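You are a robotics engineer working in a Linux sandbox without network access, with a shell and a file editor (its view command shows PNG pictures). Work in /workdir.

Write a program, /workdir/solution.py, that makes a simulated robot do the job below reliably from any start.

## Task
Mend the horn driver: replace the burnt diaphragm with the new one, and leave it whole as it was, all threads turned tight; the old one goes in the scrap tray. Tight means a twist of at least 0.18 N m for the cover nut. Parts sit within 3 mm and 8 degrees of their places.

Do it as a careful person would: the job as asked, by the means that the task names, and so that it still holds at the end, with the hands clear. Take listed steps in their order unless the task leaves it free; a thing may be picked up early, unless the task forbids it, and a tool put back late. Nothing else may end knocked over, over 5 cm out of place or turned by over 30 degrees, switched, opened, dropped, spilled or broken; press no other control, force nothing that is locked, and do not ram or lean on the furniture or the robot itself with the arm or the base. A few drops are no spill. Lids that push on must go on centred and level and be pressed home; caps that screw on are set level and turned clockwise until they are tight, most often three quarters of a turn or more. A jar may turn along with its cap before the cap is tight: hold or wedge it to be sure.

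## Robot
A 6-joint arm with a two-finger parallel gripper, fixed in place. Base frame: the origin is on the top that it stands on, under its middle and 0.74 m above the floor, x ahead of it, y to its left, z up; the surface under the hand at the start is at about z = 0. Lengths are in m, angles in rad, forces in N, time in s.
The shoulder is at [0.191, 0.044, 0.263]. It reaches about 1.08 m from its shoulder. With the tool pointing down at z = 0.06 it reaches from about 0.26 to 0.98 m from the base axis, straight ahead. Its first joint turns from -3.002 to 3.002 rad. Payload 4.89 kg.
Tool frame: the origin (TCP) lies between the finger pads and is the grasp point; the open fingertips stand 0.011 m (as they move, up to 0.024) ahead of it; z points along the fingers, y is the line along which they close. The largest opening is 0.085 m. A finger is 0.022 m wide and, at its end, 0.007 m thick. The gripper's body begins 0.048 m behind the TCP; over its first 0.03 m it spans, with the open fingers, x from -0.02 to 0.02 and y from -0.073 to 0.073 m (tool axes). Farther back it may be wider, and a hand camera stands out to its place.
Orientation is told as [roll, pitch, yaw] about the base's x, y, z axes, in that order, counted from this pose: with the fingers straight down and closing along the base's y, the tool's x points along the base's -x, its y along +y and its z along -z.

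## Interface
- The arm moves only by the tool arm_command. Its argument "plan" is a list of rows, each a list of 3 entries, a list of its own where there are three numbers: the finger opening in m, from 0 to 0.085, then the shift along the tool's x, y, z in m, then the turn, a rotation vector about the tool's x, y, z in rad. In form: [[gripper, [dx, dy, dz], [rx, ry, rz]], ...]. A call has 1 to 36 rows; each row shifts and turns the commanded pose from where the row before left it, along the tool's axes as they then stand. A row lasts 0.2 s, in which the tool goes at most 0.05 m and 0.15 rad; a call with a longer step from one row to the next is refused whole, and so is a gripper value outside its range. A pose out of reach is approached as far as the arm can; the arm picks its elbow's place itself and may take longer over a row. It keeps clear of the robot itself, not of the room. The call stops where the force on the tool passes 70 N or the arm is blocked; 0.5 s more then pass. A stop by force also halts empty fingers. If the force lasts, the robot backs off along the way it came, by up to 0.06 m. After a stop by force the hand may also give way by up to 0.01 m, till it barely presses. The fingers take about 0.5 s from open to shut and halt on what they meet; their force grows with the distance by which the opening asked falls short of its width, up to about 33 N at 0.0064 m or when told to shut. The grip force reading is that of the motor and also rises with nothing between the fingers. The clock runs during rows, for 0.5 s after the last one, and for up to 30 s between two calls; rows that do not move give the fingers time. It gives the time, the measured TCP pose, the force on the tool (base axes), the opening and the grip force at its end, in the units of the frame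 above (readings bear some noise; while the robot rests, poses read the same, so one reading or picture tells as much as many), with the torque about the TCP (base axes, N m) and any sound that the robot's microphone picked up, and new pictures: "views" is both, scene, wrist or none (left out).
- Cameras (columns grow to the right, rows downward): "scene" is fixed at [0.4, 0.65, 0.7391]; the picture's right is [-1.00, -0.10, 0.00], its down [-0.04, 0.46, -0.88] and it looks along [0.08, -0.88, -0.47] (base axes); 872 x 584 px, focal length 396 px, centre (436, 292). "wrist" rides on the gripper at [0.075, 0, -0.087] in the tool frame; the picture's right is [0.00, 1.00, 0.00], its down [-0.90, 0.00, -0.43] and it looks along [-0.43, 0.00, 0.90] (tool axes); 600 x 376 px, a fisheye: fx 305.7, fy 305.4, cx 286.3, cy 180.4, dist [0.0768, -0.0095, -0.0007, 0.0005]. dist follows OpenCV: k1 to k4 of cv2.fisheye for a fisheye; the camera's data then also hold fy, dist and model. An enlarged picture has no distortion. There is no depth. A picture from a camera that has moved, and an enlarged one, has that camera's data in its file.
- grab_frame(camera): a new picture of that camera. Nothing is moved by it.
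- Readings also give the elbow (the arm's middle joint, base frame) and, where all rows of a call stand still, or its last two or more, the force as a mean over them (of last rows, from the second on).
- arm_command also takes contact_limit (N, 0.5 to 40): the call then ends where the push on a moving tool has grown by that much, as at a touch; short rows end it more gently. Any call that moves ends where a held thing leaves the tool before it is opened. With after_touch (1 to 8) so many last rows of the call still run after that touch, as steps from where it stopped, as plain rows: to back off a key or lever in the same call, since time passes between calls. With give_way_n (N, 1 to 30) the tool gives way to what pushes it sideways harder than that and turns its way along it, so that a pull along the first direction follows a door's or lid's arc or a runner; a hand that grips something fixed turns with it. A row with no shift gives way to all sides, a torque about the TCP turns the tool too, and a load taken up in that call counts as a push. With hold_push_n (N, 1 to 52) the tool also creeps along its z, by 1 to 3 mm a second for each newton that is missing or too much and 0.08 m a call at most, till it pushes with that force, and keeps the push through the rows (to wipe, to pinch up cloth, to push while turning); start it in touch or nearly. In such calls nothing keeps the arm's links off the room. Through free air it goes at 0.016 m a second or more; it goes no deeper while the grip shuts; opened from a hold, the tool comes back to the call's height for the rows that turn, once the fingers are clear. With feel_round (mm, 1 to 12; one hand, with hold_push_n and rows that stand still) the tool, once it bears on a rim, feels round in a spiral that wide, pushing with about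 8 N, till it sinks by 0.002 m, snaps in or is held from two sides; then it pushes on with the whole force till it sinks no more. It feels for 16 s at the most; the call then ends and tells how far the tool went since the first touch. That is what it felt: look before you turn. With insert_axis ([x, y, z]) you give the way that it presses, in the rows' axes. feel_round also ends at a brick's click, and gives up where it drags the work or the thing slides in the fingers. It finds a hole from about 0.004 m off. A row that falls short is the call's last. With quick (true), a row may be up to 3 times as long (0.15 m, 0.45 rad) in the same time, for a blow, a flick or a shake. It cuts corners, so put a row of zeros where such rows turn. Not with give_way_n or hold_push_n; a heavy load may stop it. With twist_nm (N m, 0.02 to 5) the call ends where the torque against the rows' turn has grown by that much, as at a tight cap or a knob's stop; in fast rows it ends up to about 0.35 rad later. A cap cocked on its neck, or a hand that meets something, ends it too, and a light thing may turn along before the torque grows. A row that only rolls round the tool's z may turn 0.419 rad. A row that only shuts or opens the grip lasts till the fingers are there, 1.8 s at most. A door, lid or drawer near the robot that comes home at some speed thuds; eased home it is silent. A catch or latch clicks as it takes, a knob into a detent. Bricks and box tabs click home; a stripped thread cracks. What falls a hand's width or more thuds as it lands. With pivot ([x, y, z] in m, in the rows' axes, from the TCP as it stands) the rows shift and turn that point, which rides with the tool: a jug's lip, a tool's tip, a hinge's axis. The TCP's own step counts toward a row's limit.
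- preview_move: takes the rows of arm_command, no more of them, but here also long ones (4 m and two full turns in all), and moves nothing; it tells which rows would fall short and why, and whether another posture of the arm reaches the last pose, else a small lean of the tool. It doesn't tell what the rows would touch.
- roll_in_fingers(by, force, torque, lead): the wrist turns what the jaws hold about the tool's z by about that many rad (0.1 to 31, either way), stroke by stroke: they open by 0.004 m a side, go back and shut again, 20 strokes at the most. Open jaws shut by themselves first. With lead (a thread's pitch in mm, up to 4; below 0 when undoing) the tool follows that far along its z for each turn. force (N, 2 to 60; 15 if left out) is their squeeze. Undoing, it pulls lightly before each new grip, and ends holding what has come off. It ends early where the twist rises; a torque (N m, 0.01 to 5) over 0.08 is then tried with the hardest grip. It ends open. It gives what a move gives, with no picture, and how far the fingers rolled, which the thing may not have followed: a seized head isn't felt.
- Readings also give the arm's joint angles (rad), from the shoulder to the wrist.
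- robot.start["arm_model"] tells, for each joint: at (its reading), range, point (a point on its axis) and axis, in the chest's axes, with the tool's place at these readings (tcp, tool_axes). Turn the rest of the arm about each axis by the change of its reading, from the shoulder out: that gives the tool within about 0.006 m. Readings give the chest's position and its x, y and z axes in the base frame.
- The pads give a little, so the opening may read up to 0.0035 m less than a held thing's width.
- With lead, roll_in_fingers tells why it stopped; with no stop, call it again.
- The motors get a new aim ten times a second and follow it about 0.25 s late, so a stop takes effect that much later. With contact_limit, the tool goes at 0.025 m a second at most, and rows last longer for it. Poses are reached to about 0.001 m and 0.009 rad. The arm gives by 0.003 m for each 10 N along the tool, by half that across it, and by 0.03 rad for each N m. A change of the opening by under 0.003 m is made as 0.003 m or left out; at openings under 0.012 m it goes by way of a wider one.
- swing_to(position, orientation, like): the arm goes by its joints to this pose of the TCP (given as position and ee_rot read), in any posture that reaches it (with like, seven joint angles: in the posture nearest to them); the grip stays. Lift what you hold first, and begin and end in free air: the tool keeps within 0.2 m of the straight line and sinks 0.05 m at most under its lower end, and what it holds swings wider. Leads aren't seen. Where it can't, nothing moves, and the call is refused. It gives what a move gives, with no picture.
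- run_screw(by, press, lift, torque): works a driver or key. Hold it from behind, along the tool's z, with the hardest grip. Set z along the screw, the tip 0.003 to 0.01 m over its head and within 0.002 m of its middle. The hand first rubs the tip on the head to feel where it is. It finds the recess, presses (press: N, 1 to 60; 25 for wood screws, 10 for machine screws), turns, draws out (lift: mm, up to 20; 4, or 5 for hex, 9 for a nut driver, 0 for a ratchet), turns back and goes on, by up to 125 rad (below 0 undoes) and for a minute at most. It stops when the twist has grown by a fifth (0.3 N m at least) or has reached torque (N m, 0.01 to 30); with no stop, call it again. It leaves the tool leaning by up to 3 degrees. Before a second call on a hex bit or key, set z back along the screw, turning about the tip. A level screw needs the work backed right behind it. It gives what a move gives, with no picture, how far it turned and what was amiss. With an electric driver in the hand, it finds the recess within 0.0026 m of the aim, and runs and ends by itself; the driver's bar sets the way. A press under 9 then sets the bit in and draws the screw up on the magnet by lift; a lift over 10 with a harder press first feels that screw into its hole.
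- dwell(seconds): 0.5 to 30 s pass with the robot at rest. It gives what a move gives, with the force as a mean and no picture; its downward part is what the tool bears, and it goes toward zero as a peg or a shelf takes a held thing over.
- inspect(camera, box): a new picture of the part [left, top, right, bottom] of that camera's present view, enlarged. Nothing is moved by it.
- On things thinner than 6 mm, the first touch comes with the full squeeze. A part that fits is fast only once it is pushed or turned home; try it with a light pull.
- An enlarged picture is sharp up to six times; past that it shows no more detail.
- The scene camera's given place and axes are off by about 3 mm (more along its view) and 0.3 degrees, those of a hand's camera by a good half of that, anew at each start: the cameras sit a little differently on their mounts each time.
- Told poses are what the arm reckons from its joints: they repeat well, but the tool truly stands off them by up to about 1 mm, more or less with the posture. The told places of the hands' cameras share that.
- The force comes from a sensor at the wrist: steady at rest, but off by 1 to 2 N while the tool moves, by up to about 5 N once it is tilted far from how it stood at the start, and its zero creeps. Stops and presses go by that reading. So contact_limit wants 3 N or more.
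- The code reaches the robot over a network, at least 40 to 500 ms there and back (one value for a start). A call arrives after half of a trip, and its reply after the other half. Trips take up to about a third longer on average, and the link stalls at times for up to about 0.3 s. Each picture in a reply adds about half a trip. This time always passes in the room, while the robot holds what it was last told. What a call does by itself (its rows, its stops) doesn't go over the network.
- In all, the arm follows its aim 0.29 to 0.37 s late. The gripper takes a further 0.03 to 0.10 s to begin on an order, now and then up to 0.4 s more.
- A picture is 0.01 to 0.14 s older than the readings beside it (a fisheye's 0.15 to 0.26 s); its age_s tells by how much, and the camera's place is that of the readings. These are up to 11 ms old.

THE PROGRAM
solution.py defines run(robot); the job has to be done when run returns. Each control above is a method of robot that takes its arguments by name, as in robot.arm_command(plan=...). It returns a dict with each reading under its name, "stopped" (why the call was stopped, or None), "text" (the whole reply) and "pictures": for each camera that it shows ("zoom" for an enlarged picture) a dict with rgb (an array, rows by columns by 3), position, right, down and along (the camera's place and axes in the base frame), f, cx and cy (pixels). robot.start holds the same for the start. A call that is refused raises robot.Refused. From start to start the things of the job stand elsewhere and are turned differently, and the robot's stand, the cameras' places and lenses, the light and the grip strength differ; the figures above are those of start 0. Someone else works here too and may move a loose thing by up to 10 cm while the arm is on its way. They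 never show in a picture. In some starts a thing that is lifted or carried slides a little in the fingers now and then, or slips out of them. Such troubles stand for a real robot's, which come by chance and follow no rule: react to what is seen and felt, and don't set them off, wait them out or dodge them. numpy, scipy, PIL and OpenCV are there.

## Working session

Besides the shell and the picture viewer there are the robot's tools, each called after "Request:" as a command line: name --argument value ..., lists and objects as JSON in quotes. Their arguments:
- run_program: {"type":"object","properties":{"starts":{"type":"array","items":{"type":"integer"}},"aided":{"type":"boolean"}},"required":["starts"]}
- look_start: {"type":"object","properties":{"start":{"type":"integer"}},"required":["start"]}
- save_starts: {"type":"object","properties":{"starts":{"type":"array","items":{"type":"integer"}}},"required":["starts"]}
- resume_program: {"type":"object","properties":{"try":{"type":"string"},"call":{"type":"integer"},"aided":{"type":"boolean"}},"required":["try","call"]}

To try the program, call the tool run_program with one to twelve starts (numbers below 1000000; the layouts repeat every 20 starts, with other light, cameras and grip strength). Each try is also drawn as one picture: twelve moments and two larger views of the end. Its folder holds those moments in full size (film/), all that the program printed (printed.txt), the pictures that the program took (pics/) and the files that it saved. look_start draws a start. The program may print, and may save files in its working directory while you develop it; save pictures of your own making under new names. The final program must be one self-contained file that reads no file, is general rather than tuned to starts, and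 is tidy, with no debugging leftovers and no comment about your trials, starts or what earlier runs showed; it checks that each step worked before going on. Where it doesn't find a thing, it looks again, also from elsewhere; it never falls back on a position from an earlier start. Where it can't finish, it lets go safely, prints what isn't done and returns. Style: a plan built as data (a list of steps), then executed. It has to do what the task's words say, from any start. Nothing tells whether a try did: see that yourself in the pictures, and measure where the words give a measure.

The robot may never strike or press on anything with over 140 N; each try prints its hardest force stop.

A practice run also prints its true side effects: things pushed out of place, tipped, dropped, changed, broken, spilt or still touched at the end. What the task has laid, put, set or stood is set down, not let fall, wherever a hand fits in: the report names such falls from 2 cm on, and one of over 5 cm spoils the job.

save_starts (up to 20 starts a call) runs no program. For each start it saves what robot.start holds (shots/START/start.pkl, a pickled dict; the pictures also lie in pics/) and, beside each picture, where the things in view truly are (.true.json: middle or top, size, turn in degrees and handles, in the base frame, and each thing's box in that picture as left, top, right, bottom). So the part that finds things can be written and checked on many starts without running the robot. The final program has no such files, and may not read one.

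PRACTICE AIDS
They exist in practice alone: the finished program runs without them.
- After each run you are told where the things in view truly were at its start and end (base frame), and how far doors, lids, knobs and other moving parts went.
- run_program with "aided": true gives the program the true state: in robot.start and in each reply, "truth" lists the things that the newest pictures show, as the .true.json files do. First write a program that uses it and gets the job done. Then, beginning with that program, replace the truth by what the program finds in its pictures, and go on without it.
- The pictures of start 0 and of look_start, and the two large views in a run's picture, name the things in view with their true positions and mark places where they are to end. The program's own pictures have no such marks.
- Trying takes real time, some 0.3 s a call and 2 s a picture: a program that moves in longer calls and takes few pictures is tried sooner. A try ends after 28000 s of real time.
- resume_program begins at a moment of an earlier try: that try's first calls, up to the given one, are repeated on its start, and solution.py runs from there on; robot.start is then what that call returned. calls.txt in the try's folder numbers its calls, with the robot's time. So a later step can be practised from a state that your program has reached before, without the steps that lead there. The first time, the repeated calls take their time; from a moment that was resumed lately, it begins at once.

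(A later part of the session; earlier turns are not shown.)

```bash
        """Learn how the camera sits on the hand from three looks at the driver."""
        arm, driver, views = self.arm, self.driver, []
        way = np.copysign(1, arm.joints_at(driver.frame)[1])
        for turn, z, side in ((PI, 0.17, 0.015), (PI / 2, 0.115, -0.015), (0, LOOK_Z, 0)):
            arm.stand(driver.frame @ pose(0, side, 0, way * turn), z, lambda places: z)
            views.append(self.eye.zoom(driver.frame, WHOLE_DRIVER, 0.012))
        frame = search(views[-1:], WHOLE_DRIVER, driver.frame, (0.015, 0.015, 0, 0, 0, PI))[0].frame
        for reach in (0.004, 0.0008):
            frame = fit(views, WHOLE_DRIVER, frame, FLAT, reach, calibrate=True)
        if min(edge_score([view], WHOLE_DRIVER, frame[None])[0] for view in views) < 0.55:
            self.eye.camera.mount = np.zeros(6)
            driver.frame = self.hunt(driver, [WHOLE_DRIVER], [driver.frame])
            raise Trouble("the looks at the driver do not agree")
        driver.frame = frame
        for part in self.parts.values():
            if part.frame is None:
                part.frame = frame @ part.seat

    def set_aside(self, name):
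        """See to it that a part stands upright on the table."""
        part = self.parts[name]
        for _ in range(5):
            self.locate(part)
            if self.parked(part):
                return
            self.pick(part)
            self.park()
        raise Trouble(f"the {name} does not lie flat on the table")

    def scrap(self, name):
        """See to it that a part lies in the scrap tray."""
        part = self.parts[name]
        self.visit(self.tray)
        self.locate(part)
        if self.in_tray(part):
            return
        if tilt_of(part.frame) > 0.05:
            self.set_aside(name)
        self.pick(part)
        if self.lower(self.tray, self.tray_spot(), 0.036) > 0.01:
            raise Trouble(f"something is in the way of the {name}")
        self.release()
        self.locate(part)
        if not self.in_tray(part):
            raise Trouble(f"the {name} is not in the tray")

    def mount(self, name):
        """See to it that a part sits in its place on the driver; a nut, that it is tight."""
        part = self.parts[name]
        if part.tried:
            if self.done(part):
                return
            self.set_aside(name)
            self.visit(self.driver)
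            if part.beneath:
                self.mount(part.beneath)
        part.tried = True
        self.set_aside(name)
        self.pick(part)
        place = levelled(part.seat, THREAD_Z) if part.threaded else part.seat
        if self.lower(self.driver, place, part.seat[2, 3] + part.lead - place[2, 3]) > 0.002:
            self.feel_home(place)
        if part.threaded:
            self.screw_down(part)
        else:
            self.release()
        if not self.done(part):
            raise Trouble(f"the {name} does not sit as it should")

    def done(self, part):
        self.locate(part)
        return self.seated(part) and part.tight == part.threaded

    def check(self):
        """Look the finished work over once more; seated nuts mean that all beneath is seated."""
        self.scrap("burnt diaphragm")
        for nut in NUTS:
            self.mount(nut)

    def withdraw(self):
        self.arm.fingers(WIDE_OPEN).glide(levelled(self.arm.aim, max(self.arm.aim[2, 3], 0.25))).send()

    def let_go(self, trouble):
        """After trouble: put down what is held, open the fingers and lift the hand clear."""
        arm, part = self.arm, self.held
        if part and not isinstance(trouble, Slipped):
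            with suppress(Slipped):
                try:
                    arm.lift(0.025, 0.01).send()
                    return self.park()
                except Slipped:
                    raise
                except Trouble:
                    arm.lift(-arm.aim[2, 3], 0.003).send(contact_limit=4)
                    return self.release()
        if part:
            part.frame, part.lost = levelled(arm.hand, 0), True
            self.held = arm.load = None
        else:
            arm.fingers(max(arm.opening, arm.gap + 0.008)).wait()
        arm.glide(arm.aim @ pose(z=0.03), 0.015).lift(0.01).send()


NUTS = ("nut 1", "nut 2", "nut 3")
PLAN = [
    ("find the driver", Job.find_driver),
    ("find the tray, the new diaphragm and room on the table", Job.survey),
    ("measure the driver", Job.calibrate),
    *[(f"unscrew {nut}", Job.set_aside, nut) for nut in NUTS],
    ("lift off the cover", Job.set_aside, "cover"),
    ("lift off the clamp ring", Job.set_aside, "clamp ring"),
    ("put the burnt diaphragm in the scrap tray", Job.scrap, "burnt diaphragm"),
    ("fit the new diaphragm", Job.mount, "new diaphragm"),
    ("put the clamp ring back", Job.mount, "clamp ring"),
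    ("put the cover back", Job.mount, "cover"),
    *[(f"screw {nut} on tight", Job.mount, nut) for nut in NUTS],
    ("look the work over", Job.check),
    ("take the hand away", Job.withdraw),
]
ATTEMPTS = 6


def attempt(job, title, action, *arguments):
    """Do one step, trying again after trouble; True if it got done."""
    for _ in range(ATTEMPTS):
        try:
            action(job, *arguments)
            return True
        except Trouble as trouble:
            print(f"{title}: {trouble}")
            try:
                job.let_go(trouble)
            except Trouble as more:
                print(f"letting go: {more}")
    return False


def run(robot):
    job = Job(robot)
    for index, step in enumerate(PLAN):
        if not attempt(job, *step):
            print("Not done: " + "; ".join(title for title, *_ in PLAN[index:-1]) + ".")
            attempt(job, *PLAN[-1])
            return
    print("The driver is mended and the burnt diaphragm is in the scrap tray.")
E
sed -i 's/^import cv2$/from contextlib import suppress\n\nimport cv2/' src/a_head.py
python3 - <<'E'
p='/workdir/src/z_dev.py'; s=open(p).read()
i=s.index('_NAMES = '); j=s.index('\n',i)
s=s[:i]+'''_NAMES = {id(sh): n for n, shs in (("cover nut", NUT), ("driver cover", COVER), ("clamp ring", RING), ("burnt diaphragm", BURNT_DIAPHRAGM), ("new diaphragm", NEW_DIAPHRAGM), ("driver magnet", (DRIVER, WHOLE_DRIVER)), ("scrap tray", (TRAY,))) for sh in shs}'''+s[j:]
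s=s.replace('_log("      ", name, nm, _f(b.frame),','_log("      ", name, nm, _f(b.frame @ shape.rest),')
s=s.replace("feel_home let_go see_driver","feel_home let_go visit rummage")
s=s.replace('if name == "measure":','if name in ("measure", "rummage"):')
s=s.replace("fx=4, fy=4","fx=2, fy=2")
open(p,'w').write(s)
E
python3 -m pyflakes --version 2>/dev/null; src/build.sh z_dev.py h_inject.py
```

```text
1469 ../solution.py
```

```bash
cd /workdir; ls; ls src; wc -l src/*.py solution.py; cat src/build.sh
```

```text
__pycache__
dev
old
pics
runs
shots
solution.py
src
start0
a_head.py
b_shapes.py
build.sh
c_vision.py
d_arm.py
e_job.py
h_drops.py
h_inject.py
h_short.py
z_dev.py
    90 src/a_head.py
   149 src/b_shapes.py
   252 src/c_vision.py
   218 src/d_arm.py
   650 src/e_job.py
    29 src/h_drops.py
    28 src/h_inject.py
     1 src/h_short.py
    82 src/z_dev.py
  1469 solution.py
  2968 total
#!/bin/bash
cd /workdir/src; cat a_head.py b_shapes.py c_vision.py d_arm.py e_job.py "$@" > ../solution.py; python3 -m py_compile ../solution.py && wc -l ../solution.py
```

```bash
cd /workdir; cat src/a_head.py src/b_shapes.py
```

```text
"""Mend the horn driver: take it apart, scrap the burnt diaphragm, fit the new one, close it up.

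Things are found by fitting models of their edges and colours to pictures. Poses are 4x4
matrices in the base frame. A part's origin is the middle of its foot, and its x axis points
to its red mark; the hand's heading is the side on which its camera stands.
"""
from contextlib import suppress

import cv2
import numpy as np
from scipy.optimize import least_squares
from scipy.spatial.transform import Rotation

PI = np.pi
WORLD = np.eye(4)

PLATE_Z = 0.040
STUD_TOP_Z = 0.055
STUD_RADIUS = 0.042
STUD_ANGLES = (PI, PI / 3, -PI / 3)
NUT_SEAT_Z = 0.045
PITCH = 0.0008
TRAY_FLOOR_Z = 0.004


class Trouble(Exception):
    """A step did not go as it should; it may be tried again."""


# ---------------------------------------------------------------- geometry

def pose(x=0.0, y=0.0, z=0.0, yaw=0.0):
    c, s = np.cos(yaw), np.sin(yaw)
    return np.array([[c, -s, 0, x], [s, c, 0, y], [0, 0, 1, z], [0, 0, 0, 1.0]])


def nudge(steps):
    """Poses for rows of six numbers: a shift and a rotation vector."""
    steps = np.asarray(steps, float)
    out = np.zeros(steps.shape[:-1] + (4, 4))
    out[..., :3, :3] = Rotation.from_rotvec(steps[..., 3:]).as_matrix()
    out[..., :3, 3] = steps[..., :3]
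    out[..., 3, 3] = 1
    return out


def steps_of(frame):
    return np.r_[frame[:3, 3], Rotation.from_matrix(frame[:3, :3]).as_rotvec()]


def between(first, second):
    return np.linalg.inv(first) @ second


def carry(frame, points):
    return points @ np.swapaxes(frame[..., :3, :3], -1, -2) + frame[..., None, :3, 3]


def raised(frame, height):
    return pose(z=height) @ frame


def levelled(frame, z):
    return pose(*frame[:2, 3], z, yaw_of(frame))


def pitched(angle):
    return nudge((0, 0, 0, 0, angle, 0))


def yaw_of(frame):
    return np.arctan2(frame[1, 0], frame[0, 0])


def tilt_of(frame):
    return np.arccos(np.clip(frame[2, 2], -1, 1))


def apart(first, second):
    return np.hypot(*(first[:2, 3] - second[:2, 3]))


def wrap(angle):
    return (angle + PI) % (2 * PI) - PI


def unit(angle):
    return np.stack([np.cos(angle), np.sin(angle)], -1)


# ---------------------------------------------------------------- models of the things
# A model's points are rows of nine numbers: the place, the way the edge runs there, and the
# way the point faces (it is seen only by a camera on that side).

UP, OUT, IN, LOW = (0, 1), (1, 0), (-1, 0), (1, -0.25)


def circle(radius, z, count=48, at=(0, 0), facing=UP, skip=()):
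    """Points round a circle, but for the arcs to skip; facing is (outward, upward)."""
    angle = np.arange(count) * 2 * PI / count
    for middle, half in skip:
        angle = angle[np.abs(wrap(angle - middle)) > half]
    out, rows = unit(angle), np.zeros((len(angle), 9))
    rows[:, :2], rows[:, 2], rows[:, 3:5] = at + radius * out, z, unit(angle + PI / 2)
    rows[:, 6:8], rows[:, 8] = facing[0] * out, facing[1]
    return rows


def line(start, end, z, count=8, facing=(0, 0, 1)):
    run, rows = np.subtract(end, start), np.zeros((count, 9))
    rows[:, :2] = start + np.linspace(0, 1, count)[:, None] * run
    rows[:, 2], rows[:, 3:5], rows[:, 6:] = z, run / np.hypot(*run), facing
    return rows


def placed(frame, *groups):
    rows = np.vstack(groups)
    turn = frame[:3, :3].T
    return np.hstack([carry(frame, rows[:, :3]), rows[:, 3:6] @ turn, rows[:, 6:] @ turn])


def copies(angles, *groups):
    return np.vstack([placed(pose(yaw=angle), *groups) for angle in angles])


def halo(radius, height, skip=()):
    """Points that show just outside the outline of an upright cylinder."""
    return np.vstack([circle(radius, 0, 24, facing=OUT, skip=skip),
                      circle(radius, height, 24, facing=IN, skip=skip)])


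def outline(start, end, height, count=8):
    """The outline of an upright wall that has its outside to the right of start-to-end."""
    out = np.array([end[1] - start[1], start[0] - end[0], 0])
    return np.vstack([line(start, end, 0, count, out), line(start, end, height, count, -out)])


class Shape:
    """What a thing looks like from above: its edges, the colours on it and the colour round it.

    turns is how often it looks the same in a full turn, 0 for a round thing. For a thing that
    has fallen over, rest is its own pose in this model.
    """

    def __init__(self, radius, height, edges, body, around, turns=1, rest=WORLD):
        self.radius, self.height, self.turns, self.rest = radius, height, turns, rest
        self.edges = np.vstack(edges)
        self.body = [(colour, np.vstack(groups)) for colour, *groups in body]
        self.around = around


def upside_down(height):
    return nudge((0, 0, height, PI, 0, 0))


def diaphragm(colour):
    """A diaphragm's shapes: dome up, and dome down."""
    notches = (2 * PI / 3, -2 * PI / 3)
    cuts = [(0, 0.26)] + [(angle, 0.13) for angle in notches]
    rim = np.vstack([
        circle(0.02395, 0.010, 90, skip=cuts), circle(0.02395, 0, 60, facing=LOW, skip=cuts),
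        copies(notches, line((0.020, -0.0012), (0.020, 0.0012), 0.010, 4),
               *[line((0.0207, y), (0.0233, y), 0.010, 4) for y in (0.002, -0.002)])])
    face = np.vstack([circle(radius, 0.010, 24, skip=cuts) for radius in (0.019, 0.022)])
    mark = [line((0.0175, y), (0.0232, y), 0.0101, 12) for y in (0.005, -0.005)]
    mark += [line((x, -0.004), (x, 0.004), 0.0101) for x in (0.0168, 0.0241)]
    red = [line((x, -0.003), (x, 0.003), 0.010, 3) for x in (0.019, 0.022)]
    on_dome = pose(z=0.008)
    return (Shape(0.024, 0.018, [rim, circle(0.01345, 0.0132, 36), *mark],
                  [(colour, face), ("red", *red)], ("not " + colour, halo(0.028, 0.010))),
            Shape(0.024, 0.018, [placed(on_dome, rim), circle(0.0125, 0.018, 48)],
                  [(colour, placed(on_dome, face)), (colour, placed(on_dome, *red))],
                  ("not " + colour, placed(on_dome, halo(0.028, 0.010))), rest=upside_down(0.018)))


def ears(z):
    return copies(STUD_ANGLES, *[line((0.034, y), (0.048, y), z, 4) for y in (0.006, -0.006)])


EARS = [(angle, 0.42) for angle in STUD_ANGLES]
DOT = circle(0.005, 0.0402, 32, at=(0.040, 0))
PLATE_COLOURS = [("grey", circle(0.049, PLATE_Z, 36, skip=EARS)),
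                 ("red", circle(0.0025, PLATE_Z, 6, at=(0.040, 0)))]
COVER_RINGS = np.vstack([circle(0.01195, 0.0243, 32), circle(0.019, 0.0243, 48)])
EAR_EDGES = copies(STUD_ANGLES, outline((0.046, 0.009), (0.034, 0.009), 0.005),
                   outline((0.034, -0.009), (0.046, -0.009), 0.005),
                   circle(0.00305, 0.005, 12, at=(STUD_RADIUS, 0)))
NUT_TOP = np.vstack([circle(0.00282, 0.031, 24), circle(0.012, 0.031, 40)])
ON_ITS_SIDE = nudge((0.0155, 0, 0.013, 0, -PI / 2, 0))

DRIVER = Shape(0.06, PLATE_Z, [circle(0.0554, PLATE_Z, 96), DOT], PLATE_COLOURS,
               ("table", halo(0.072, PLATE_Z)))
WHOLE_DRIVER = Shape(
    0.06, 0.076,
    [DOT, placed(pose(z=PLATE_Z), COVER_RINGS), circle(0.0554, PLATE_Z, 60, skip=EARS),
     copies(STUD_ANGLES, placed(pose(STUD_RADIUS, 0, NUT_SEAT_Z), NUT_TOP))],
    PLATE_COLOURS + [("grey", circle(0.008, 0.064, 6), circle(0.018, 0.064, 12)),
                     ("brass", copies(STUD_ANGLES, circle(0.007, 0.072, 8, at=(STUD_RADIUS, 0))))],
    ("table", halo(0.078, 0.05)))
TRAY = Shape(
    0.07, 0.03,
    [copies((0, PI), line((0.065, -0.045), (0.065, 0.045), 0.03, 20),
            line((-0.055, 0.055), (0.055, 0.055), 0.03, 20))],
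    [("red", copies((0, PI), *[line((-0.058, y), (0.058, y), 0.03) for y in (0.03, 0.048)]))],
    ("not red", copies((0, PI), outline((0.074, -0.05), (0.074, 0.05), 0.03),
                       outline((0.06, 0.064), (-0.06, 0.064), 0.03))), turns=2)
COVER = (
    Shape(0.053, 0.024, [COVER_RINGS, circle(0.0285, 0.0225, 40), EAR_EDGES],
          [("grey", circle(0.01, 0.024, 8), circle(0.024, 0.024, 20)), ("grey", ears(0.005))],
          ("not grey", halo(0.036, 0.024, EARS)), turns=3),
    Shape(0.053, 0.024,
          [circle(0.0258, 0.024, 60), circle(0.0285, 0.024, 60, skip=EARS),
           placed(pose(z=0.019), EAR_EDGES)],
          [("grey", circle(0.01, 0.024, 8), circle(0.024, 0.024, 20)), ("grey", ears(0.024))],
          ("not grey", halo(0.036, 0.024, EARS)), turns=3, rest=upside_down(0.024)))
RING = (
    Shape(0.024, 0.010,
          [circle(0.02395, 0.010, 72), circle(0.01645, 0.010, 60), circle(0.02395, 0, 48, facing=LOW)],
          [("blue", circle(0.018, 0.010, 20), circle(0.022, 0.010, 20))],
          ("not blue", np.vstack([halo(0.027, 0.010), circle(0.006, 0.005, 12)])), turns=0),)
NUT = (
    Shape(0.013, 0.031, [NUT_TOP, circle(0.0089, 0, 32, facing=LOW)],
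          [("brass", circle(0.006, 0.031, 10), circle(0.010, 0.031, 16))],
          ("not brass", halo(0.017, 0.031)), turns=0),
    Shape(0.019, 0.026,
          [*[line((-0.014, y), (-0.005, y), 0.013) for y in (0.0127, -0.0127)],
           *[line((-0.001, y), (0.011, y), 0.013, 12) for y in (0.0072, -0.0072)],
           placed(ON_ITS_SIDE, *[circle(radius, z, 24, facing=OUT) for radius, z in (
               (0.0089, 0), (0.0125, 0.019), (0.0125, 0.031))])],
          [("brass", *[line((-0.013, y), (0.013, y), 0.017) for y in (0.004, -0.004)]),
           ("brass", line((-0.009, -0.01), (-0.009, 0.01), 0.017))],
          ("not brass", np.vstack([line((0.002, y), (0.01, y), 0.013, 4) for y in (0.012, -0.012)]
                                  + [circle(0.024, 0.013, 16)])), rest=ON_ITS_SIDE),
    Shape(0.013, 0.031,
          [circle(0.00282, 0.031, 24), circle(0.0089, 0.031, 40), circle(0.0125, 0, 40, facing=LOW)],
          [("brass", circle(0.006, 0.031, 10), circle(0.010, 0.012, 16))],
          ("not brass", halo(0.017, 0.031)), turns=0, rest=upside_down(0.031)))
NEW_DIAPHRAGM, BURNT_DIAPHRAGM = diaphragm("grey"), diaphragm("brown")
```

```bash
cd /workdir; cat src/c_vision.py
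```

```text
# ---------------------------------------------------------------- pictures

HUES = {"red": (-22, 20, 0.4), "brown": (-58, -12, 0.22), "brass": (-105, -55, 0.25),
        "blue": (105, 165, 0.35), "green": (-200, -125, 0.09)}
FLAT = np.array([1, 1, 0, 0, 0, 1.0])
TILT = np.array([0, 0, 0, 1, 1, 0.0])
FREE = np.ones(6)


class Camera:
    """What is learnt about a camera: how it truly sits, and the table's colour in it."""

    def __init__(self):
        self.mount = np.zeros(6)
        self.table = None


class View:
    """One picture, with the means to compare it with models."""

    def __init__(self, picture, camera):
        self.data, self.camera, self.cache = picture, camera, {}
        self.rgb = cv2.GaussianBlur(np.asarray(picture["rgb"], np.float32), (0, 0), 0.9)
        self.told = np.eye(4)
        axes = np.transpose([picture["right"], picture["down"], picture["along"]])
        self.told[:3, :3] = Rotation.from_matrix(axes).as_matrix()
        self.told[:3, 3] = picture["position"]
        level = np.log(self.rgb + 5)
        self.chroma = level[..., ::2] - level[..., 1:2]
        if camera.table is None:
            self.learn_table()

    def learn_table(self):
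        green = self.chroma[(self.colour("green") > 0) & (self.rgb[..., 1] > 60)]
        if len(green) > 2000:
            self.camera.table = np.median(green, axis=0)

    @property
    def place(self):
        return self.told @ nudge(self.camera.mount)

    def project(self, points, place=None):
        """Where points show, as array indices (column, row)."""
        place, data = self.place if place is None else place, self.data
        local = (points - place[:3, 3]) @ place[:3, :3]
        if data.get("model") == "fisheye":
            off = np.hypot(local[..., 0], local[..., 1]) + 1e-12
            angle = np.arctan2(off, local[..., 2])
            scale = angle * np.polyval([*data["dist"][::-1], 1], angle ** 2) / off
        else:
            scale = 1 / np.maximum(local[..., 2], 1e-3)
        focal = (data["f"], data.get("fy", data["f"]))
        return local[..., :2] * scale[..., None] * focal + (data["cx"] - 0.5, data["cy"] - 0.5)

    def pixel(self, point):
        """The size of one pixel at this point, in m."""
        return np.linalg.norm(point - self.told[:3, 3]) / self.data["f"]

    def inside(self, pixels):
        return ((pixels > 1) & (pixels < np.subtract(self.rgb.shape[1::-1], 2))).all(-1)

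    @staticmethod
    def sample(image, pixels):
        pixels = np.clip(pixels, -9, 9999).astype(np.float32)
        return cv2.remap(image, pixels[..., 0], pixels[..., 1], cv2.INTER_LINEAR)

    def colour(self, name):
        """1 where the picture has this colour, else 0."""
        if name not in self.cache:
            strength = np.linalg.norm(self.chroma, axis=2)
            if name.startswith("not "):
                mask = self.colour(name[4:]) == 0
            elif name == "grey":
                mask = (strength < 0.3) & (self.colour("table") == 0)
            elif name == "table" and self.camera.table is not None:
                table = self.camera.table
                off = np.linalg.norm(self.chroma - table, axis=2)
                mask = (off < 0.085) & (self.rgb[..., 1] > 45)
            else:
                low, high, least = HUES["green" if name == "table" else name]
                hue = np.degrees(np.arctan2(self.chroma[..., 1], self.chroma[..., 0]))
                mask = ((hue - low) % 360 < high - low) & (strength > least)
            self.cache[name] = mask.astype(np.float32)
        return self.cache[name]

    def grain(self, blur):
        """Which way edges run at each pixel (as a doubled angle), whatever their contrast."""
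        if blur not in self.cache:
            if blur:
                field = cv2.GaussianBlur(self.grain(0), (0, 0), blur) * np.hypot(1, blur / 2.5)
            else:
                dx, dy = (cv2.Sobel(self.rgb, -1, *way, scale=0.125) for way in ((1, 0), (0, 1)))
                xx, yy, xy = (cv2.GaussianBlur((a * b).sum(2), (0, 0), 0.8)
                              for a, b in ((dx, dx), (dy, dy), (dx, dy)))
                energy = xx + yy
                field = np.dstack([yy - xx, -2 * xy]) / (
                    energy + 5 * np.median(energy) + 2)[..., None]
            self.cache[blur] = field.astype(np.float32)
        return self.cache[blur]

    def facing(self, rows, frames):
        eye = np.einsum("...i,...ij->...j", self.told[:3, 3] - frames[..., :3, 3],
                        frames[..., :3, :3])
        return eye @ rows[:, 6:].T > (rows[:, :3] * rows[:, 6:]).sum(1)

    def trace(self, rows, frames):
        """Where edge points show, and which way their edges run there."""
        pixels = self.project(carry(frames, rows[:, :3]))
        run = self.project(carry(frames, rows[:, :3] + 1e-4 * rows[:, 3:6])) - pixels
        return pixels, run / (np.linalg.norm(run, axis=-1, keepdims=True) + 1e-12)

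    def mean(self, values, rows, frames):
        seen = self.facing(rows, frames)
        return (values * seen).sum(-1) / np.maximum(seen.sum(-1), 0.4 * len(rows))

    def colour_match(self, colour, rows, frames):
        values = self.sample(self.colour(colour), self.project(carry(frames, rows[:, :3])))
        return self.mean(values, rows, frames)

    def edge_match(self, rows, frames, blur=0.0):
        pixels, run = self.trace(rows, frames)
        blur = round(blur / self.pixel(frames[0, :3, 3]))
        field, (x, y) = self.sample(self.grain(blur), pixels), np.moveaxis(run, -1, 0)
        return self.mean(field[..., 0] * (x * x - y * y) + field[..., 1] * 2 * x * y, rows, frames)

    def nearest_edges(self, rows, frame, reach):
        """For model points: the point, the picture's best edge near it, and that edge's normal."""
        pixels, run = self.trace(rows, frame)
        normal = run[:, ::-1] * (1, -1)
        width = max(reach / self.pixel(frame[:3, 3]), 1.5)
        offsets = np.arange(-np.ceil(2 * width) - 2, np.ceil(2 * width) + 3) / 2
        across = pixels[:, None] + offsets[:, None] * normal[:, None]
        profile = sum(self.sample(self.rgb, across + k * run[:, None]) for k in (-1.5, 0, 1.5)) / 3
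        slope, offsets = np.linalg.norm(profile[:, 2:] - profile[:, :-2], axis=2), offsets[1:-1]
        peaks = (slope[:, 1:-1] >= slope[:, :-2]) & (slope[:, 1:-1] > slope[:, 2:])
        merit = peaks * np.sqrt(slope[:, 1:-1]) * np.exp(-0.5 * (offsets[1:-1] / width) ** 2)
        best, each = merit.argmax(1) + 1, np.arange(len(rows))
        before, peak, after = (slope[each, best + k] for k in (-1, 0, 1))
        shift = offsets[best] + np.clip((after - before) / (2 * peak - before - after + 1e-6), -1, 1) / 4
        good = ((merit.max(1) > 0) & (peak > 2.5) & self.facing(rows, frame)
                & self.inside(across[:, [0, -1]]).all(1))
        return rows[good, :3], (pixels + shift[:, None] * normal)[good], normal[good]


def colour_score(views, shape, frames):
    """How well a shape's own colours match, the first above all, and how well those around it."""
    *body, around = (np.mean([view.colour_match(*group, frames) for view in views], 0)
                     for group in shape.body + [shape.around])
    return body[0] * (1 + np.mean(body[1:] or body, 0)) / 2, around


def edge_score(views, shape, frames, blur=0.0):
    return np.mean([view.edge_match(shape.edges, frames, blur) for view in views], 0)


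def fit(views, shape, frame, freedom, reach=0.0012, calibrate=False):
    """Settle a pose onto the pictures' edges; to calibrate, the camera's mounting as well."""
    camera, start = views[0].camera, frame
    if not np.any(freedom):
        return frame
    leeway = np.r_[freedom * (0.004, 0.004, 0.004, 0.15, 0.15, 0.15 * (shape.turns > 0)),
                   np.repeat((0.002, 0.003), 3) * calibrate]
    loose = leeway > 0
    mount, guess = camera.mount, np.zeros(loose.sum())

    def unpack(values):
        steps = np.zeros(12)
        steps[loose] = values * leeway[loose]
        return start @ nudge(steps[:6]), mount + steps[6:]

    def misses(values):
        trial, seat = unpack(values)
        out = [((view.project(carry(trial, points), view.told @ nudge(seat)) - pixels) * normal).sum(1)
               / max(0.2 * window / view.pixel(start[:3, 3]), 0.4)
               for view, (points, pixels, normal) in zip(views, found)]
        out = np.concatenate(out)
        return np.r_[np.sign(out) * np.sqrt(np.log1p(out ** 2)), values]

    for window in np.geomspace(reach, 0.0004, 5 if calibrate else 3):
        found = [view.nearest_edges(shape.edges, frame, window) for view in views]
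        guess = least_squares(misses, guess, max_nfev=25).x
        frame, camera.mount = unpack(guess)
    return frame


class Sighting:
    """A pose settled onto the pictures, and how well they bear it out."""

    def __init__(self, views, shape, frame, freedom):
        frame = fit(views, shape, frame, freedom)
        if shape.turns and freedom[5]:
            turned = frame @ nudge(np.outer(np.linspace(-0.3, 0.3, 121), (0, 0, 0, 0, 0, 1)))
            gain = edge_score(views, shape, turned)
            if gain.max() > gain[60] + 0.04:
                frame = fit(views, shape, turned[gain.argmax()], freedom)
        self.shape, self.frame = shape, frame
        self.edges = edge_score(views, shape, frame[None])[0]
        self.body, self.around = (score[0] for score in colour_score(views, shape, frame[None]))
        self.merit = self.edges + self.body / 2 + self.around / 8
        self.sure = self.edges > 0.5 and self.body > 0.45


def search(views, shape, guess, spread, most=1, allowed=None):
    """The best sightings within a spread (six half-ranges) of a guess, best first."""
    rng = np.random.default_rng(0)
    spread = np.array(spread, float)
    spread[5] = min(spread[5], PI / shape.turns) if shape.turns else 0
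    pitch = np.clip(shape.radius / 5, 0.004, 0.009)
    count = 8 * spread[0] * spread[1] / pitch ** 2 * (1 + 400 * spread[2])
    steps = rng.uniform(-1, 1, (int(np.clip(count, 3000, 2e5)), 6)) * spread
    steps[:, 3:5] *= rng.uniform(0, 1, (len(steps), 1))

    def frames_of(steps):
        return guess @ nudge(steps * (1, 1, 1, 1, 1, 0)) @ nudge(steps * (0, 0, 0, 0, 0, 1))

    def ranked(steps, blur):
        scores = [[]]
        for first in range(0, len(steps), 3000):
            frames = frames_of(steps[first:first + 3000])
            body, around = colour_score(views, shape, frames)
            scores.append(edge_score(views, shape, frames, blur) + body / 2 + around / 8 if blur
                          else body + np.minimum(body, around))
        return steps[np.argsort(-np.concatenate(scores))]

    if allowed is not None:
        steps = steps[allowed(frames_of(steps)[:, :2, 3])]
    if spread[0] > 0.06:
        steps = ranked(steps, None)[:25000]
    if spread[0] <= 0.06 or spread[2]:
        steps = ranked(steps, 0.0015 + 0.008 * spread[0])
    found = []
    while len(found) < most and len(steps):
        near = np.hypot(*(steps - steps[0])[:, :2].T) < min(shape.radius * (0.5 if spread[2] else 1.2), spread[0])
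        best, steps = steps[near][:40], steps[~near]
        for size, turn in ((0.003, PI), (0.002, 0), (0.0014, 0), (0.001, 0), (0.0006, 0)):
            angle = size / min(shape.radius, 0.03)
            scale = np.minimum((size, size, size, angle, angle, max(angle, turn)), spread / 2)
            crowd = np.repeat(best, 50 if turn else 25, 0)
            crowd = np.vstack([best, crowd + rng.normal(size=crowd.shape) * scale])
            crowd[:, 5] = wrap(crowd[:, 5] * shape.turns) / max(shape.turns, 1)
            best = ranked(np.clip(crowd, -spread, spread), size / 2)[:40]
        found.append(Sighting(views, shape, frames_of(best[0]), spread > 0))
    return sorted(found, key=lambda sighting: -sighting.merit)


def track(views, shape, guess, freedom):
    """The sighting of a thing that is at or close to a guess."""
    near = Sighting(views, shape, guess, freedom)
    wider = search(views, shape, guess, freedom * (0.007, 0.007, 0.006, 0.25, 0.25, 0.4), 2)[0]
    return wider if wider.merit > near.merit + 0.04 else near
```

```bash
cd /workdir; cat src/d_arm.py
```

```text
# ---------------------------------------------------------------- the arm

WIDE_OPEN = 0.085
WRIST_LIMIT = 2.98
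TOOL_SIGNS = (1, -1, -1)


def finger_reach(opening):
    """How far the fingertips stand ahead of the grasp point."""
    return 0.024 - 0.013 * (opening / WIDE_OPEN) ** 2.5


class Slipped(Trouble):
    """The held part has left the fingers."""


class Arm:
    """Moves the hand (z up, x toward its camera). Rows are gathered, then sent together."""

    def __init__(self, robot):
        start = robot.start
        self.robot, self.rows, self.load = robot, [], None
        self.note(start)
        self.aim, self.opening = self.hand, min(self.gap, WIDE_OPEN)
        self.axis = np.add(start["chest position"], start["arm_model"]["point"][0])[:2]
        (radius, bearing), first = self.polar(self.hand), start["joint angles"][0]
        self.offset = radius * np.sin(bearing - first)
        self.roll_zero = self.roll - first + yaw_of(self.hand)

    def note(self, reading):
        self.reading, self.gap = reading, reading["finger_gap"]
        self.roll = reading["joint angles"][6]
        self.hand = pose(*reading["position"])
        self.hand[:3, :3] = Rotation.from_euler("xyz", reading["ee_rot"]).as_matrix()
        self.hand = self.hand @ pose(yaw=PI)

    def call(self, control, **arguments):
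        try:
            return getattr(self.robot, control)(**arguments)
        except self.robot.Refused as refusal:
            raise Trouble(f"{control} was refused: {refusal}") from refusal

    def command(self, control, **arguments):
        """Use a control that moves the hand by itself, and go on from where it ends."""
        self.note(self.call(control, **arguments))
        self.aim = self.hand

    def polar(self, frame):
        x, y = frame[:2, 3] - self.axis
        return np.array([np.hypot(x, y), np.arctan2(y, x)])

    def joints_at(self, frame):
        """The first joint's angle and the wrist's roll, with the hand upright in this pose."""
        radius, bearing = self.polar(frame)
        first = bearing - np.arcsin(np.clip(self.offset / radius, -1, 1))
        return np.array([first, wrap(first - yaw_of(frame) + self.roll_zero)])

    def row(self, step):
        step = np.r_[np.round(step[:3], 4), np.round(step[3:], 3)]
        self.aim = self.aim @ nudge(step)
        self.rows.append([self.opening, *(step.reshape(2, 3) * TOOL_SIGNS).tolist()])
        return self

    def wait(self, count=1):
        for _ in range(count):
            self.row(np.zeros(6))
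        return self

    def fingers(self, opening):
        self.opening = round(float(min(opening, WIDE_OPEN)), 4)
        return self.wait()

    def glide(self, goal, pace=0.04):
        start, way = self.aim, steps_of(between(self.aim, goal))
        shift, turn = np.linalg.norm(way.reshape(2, 3), axis=1)
        if shift > 1e-4 or turn > 1e-3:
            count = int(np.ceil(max(shift / pace, turn / 0.14)))
            for share in np.linspace(0, 1, count + 1)[1:]:
                self.row(steps_of(between(self.aim, start @ nudge(way * share))))
        return self

    def lift(self, height, pace=0.015):
        return self.glide(raised(self.aim, height), pace)

    def spin(self, angle, rise=0.0):
        """Roll anticlockwise about the fingers' axis, rising along it meanwhile."""
        count = int(np.ceil(abs(angle) / 0.415))
        for lift in np.diff(np.round(np.linspace(0, rise, count + 1), 4)):
            self.row(np.array([0, 0, lift, 0, 0, angle / count]))
        return self

    def send(self, **options):
        """Run the gathered rows. True if they ended at a touch or twist that was asked for."""
        rows, self.rows = self.rows, []
        end, self.aim = self.aim, self.hand
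        for first in range(0, len(rows), 36):
            self.command("arm_command", plan=rows[first:first + 36], views="none", **options)
            stop = self.reading["stopped"] or ""
            lost = self.load and ("left the tool" in stop or self.gap < self.load - 0.003)
            short = "out of reach" in self.reading["text"]
            if stop or lost or short:
                if "row's line" not in stop:
                    self.command("dwell", seconds=0.5)
                if lost:
                    raise Slipped("the part left the fingers")
                if short or not options:
                    raise Trouble(stop or "a pose is out of reach")
                return True
        self.aim = end @ nudge(0.3 * steps_of(between(end, self.hand)))
        return False

    def settle(self, goal):
        """Correct the hand's pose by its readings."""
        for _ in range(3):
            miss = steps_of(between(self.hand, goal))
            if np.all(np.abs(miss) < (0.0004, 0.0004, 0.001, 0.008, 0.008, 0.01)):
                return
            self.aim = self.aim @ nudge(0.5 * steps_of(between(self.aim, self.hand)))
            self.glide(goal, 0.01).wait().send()

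    def route(self, goal, floor):
        """Poses that lead up, round the base and down; floor(places) is the least height there."""
        start, way = self.aim, steps_of(between(self.aim, goal))
        if np.hypot(*way[:2]) < 0.005 and np.linalg.norm(way[3:]) < 0.3:
            return [goal]
        swing, roll = self.joints_at(goal) - self.joints_at(start)
        turn = swing - roll
        share = np.linspace(0, 1, int(max(apart(start, goal) / 0.019, abs(turn) / 0.13)) + 2)
        radius, bearing = np.linspace(self.polar(start), self.polar(goal), len(share)).T
        places = self.axis + radius[:, None] * unit(bearing)
        spans = np.linalg.norm(places[:, None] - places, axis=2)
        level = start[2, 3] if start[2, 3] > 0.19 else min(start[2, 3], goal[2, 3])
        heights = np.maximum((floor(places) - spans).max(1), level)
        return [pose(*place, z, yaw_of(start) + turn * part)
                for place, z, part in zip(places, heights, share)] + [goal]

    def travel(self, goal, floor):
        *way, goal = self.route(goal, floor)
        pace = 0.028 if self.load else 0.045
        for index, frame in enumerate(way):
            corner = index in (0, len(way) - 1) and abs(frame[2, 3] - goal[2, 3]) > 0.005
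            self.glide(frame, pace).wait(int(corner))
        self.glide(goal, pace).wait(2).send()

    def reaches(self, goal, floor, then=()):
        """Whether the way to a goal, and on to further poses, is within the arm's reach."""
        way = self.route(goal, floor)
        way = [self.aim] + way[:-2:4] + way[-2:] + list(then)
        plan = [[self.opening, *(steps_of(between(*pair)).reshape(2, 3) * TOOL_SIGNS).tolist()]
                for pair in zip(way, way[1:])]
        return "every row is in reach" in self.call("preview_move", plan=plan)["text"]

    def stand(self, over, z, floor):
        """Look down on a place; where that is out of reach, turn the hand and stand back."""
        for back in (0, 0.25 * z, 0.45 * z):
            for turn in (0, PI / 2, -PI / 2, PI):
                goal = levelled(over, z) @ pose(yaw=turn) @ pose(back)
                if self.reaches(goal, floor):
                    return self.travel(goal, floor)
        raise Trouble("no place to look from is in reach")


class Eye:
    """The camera on the hand."""

    def __init__(self, arm):
        self.arm, self.camera = arm, Camera()
        self.first = View(arm.robot.start["pictures"]["wrist"], self.camera)
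        self.seat = between(arm.hand, self.first.told)

    def wide(self):
        return View(self.arm.call("grab_frame", camera="wrist")["pictures"]["wrist"], self.camera)

    def zoom(self, frame, shape, margin=0.008):
        """An enlarged picture of a thing at this pose."""
        rim = carry(frame, halo(shape.radius + margin, shape.height)[:, :3])
        pixels = self.first.project(rim, self.arm.hand @ self.seat)
        size = np.array(self.first.rgb.shape[1::-1])
        middle = np.clip((pixels.min(0) + pixels.max(0)) / 2, 0, size)
        half = max(np.ptp(pixels, axis=0).max() / 2, 40)
        box = np.r_[np.maximum(middle - half, 0), np.minimum(middle + half, size)].astype(int)
        reply = self.arm.call("inspect", camera="wrist", box=box.tolist())
        return View(reply["pictures"]["zoom"], self.camera)


class TableMap:
    """Where the table has been seen to be bare.

    room is each cell's distance from anything else; open leaves small things out of account.
    """

    CELL = 0.01

    def __init__(self):
        axis = np.arange(-120, 121) * self.CELL
        self.places = np.stack(np.meshgrid(axis, axis, indexing="ij"), -1)
        self.bare = np.zeros(self.places.shape[:2], np.uint8)
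        self.room = self.open = np.zeros(self.bare.shape)

    def distances(self, frame):
        return np.linalg.norm(self.places - frame[:2, 3], axis=2)

    def add(self, view):
        pixels = view.project(np.dstack([self.places, np.zeros(self.bare.shape)]))
        table = view.sample(cv2.medianBlur(view.colour("table"), 5), pixels) > 0.5
        self.bare |= table & (self.distances(view.told) < 0.75)
        _, labels, stats, _ = cv2.connectedComponentsWithStats(1 - self.bare, connectivity=4)
        small = stats[labels, cv2.CC_STAT_AREA] * self.CELL ** 2 < 0.03
        self.room, self.open = (cv2.distanceTransform(mask, cv2.DIST_L2, 5) * self.CELL
                                for mask in (self.bare, self.bare | small))

    def block(self, frame):
        self.room = np.minimum(self.room, self.distances(frame))

    def open_at(self, places):
        cells = np.round((places - self.places[0, 0]) / self.CELL).astype(int)
        return self.open[tuple(np.clip(cells, 0, len(self.open) - 1).T)]
```

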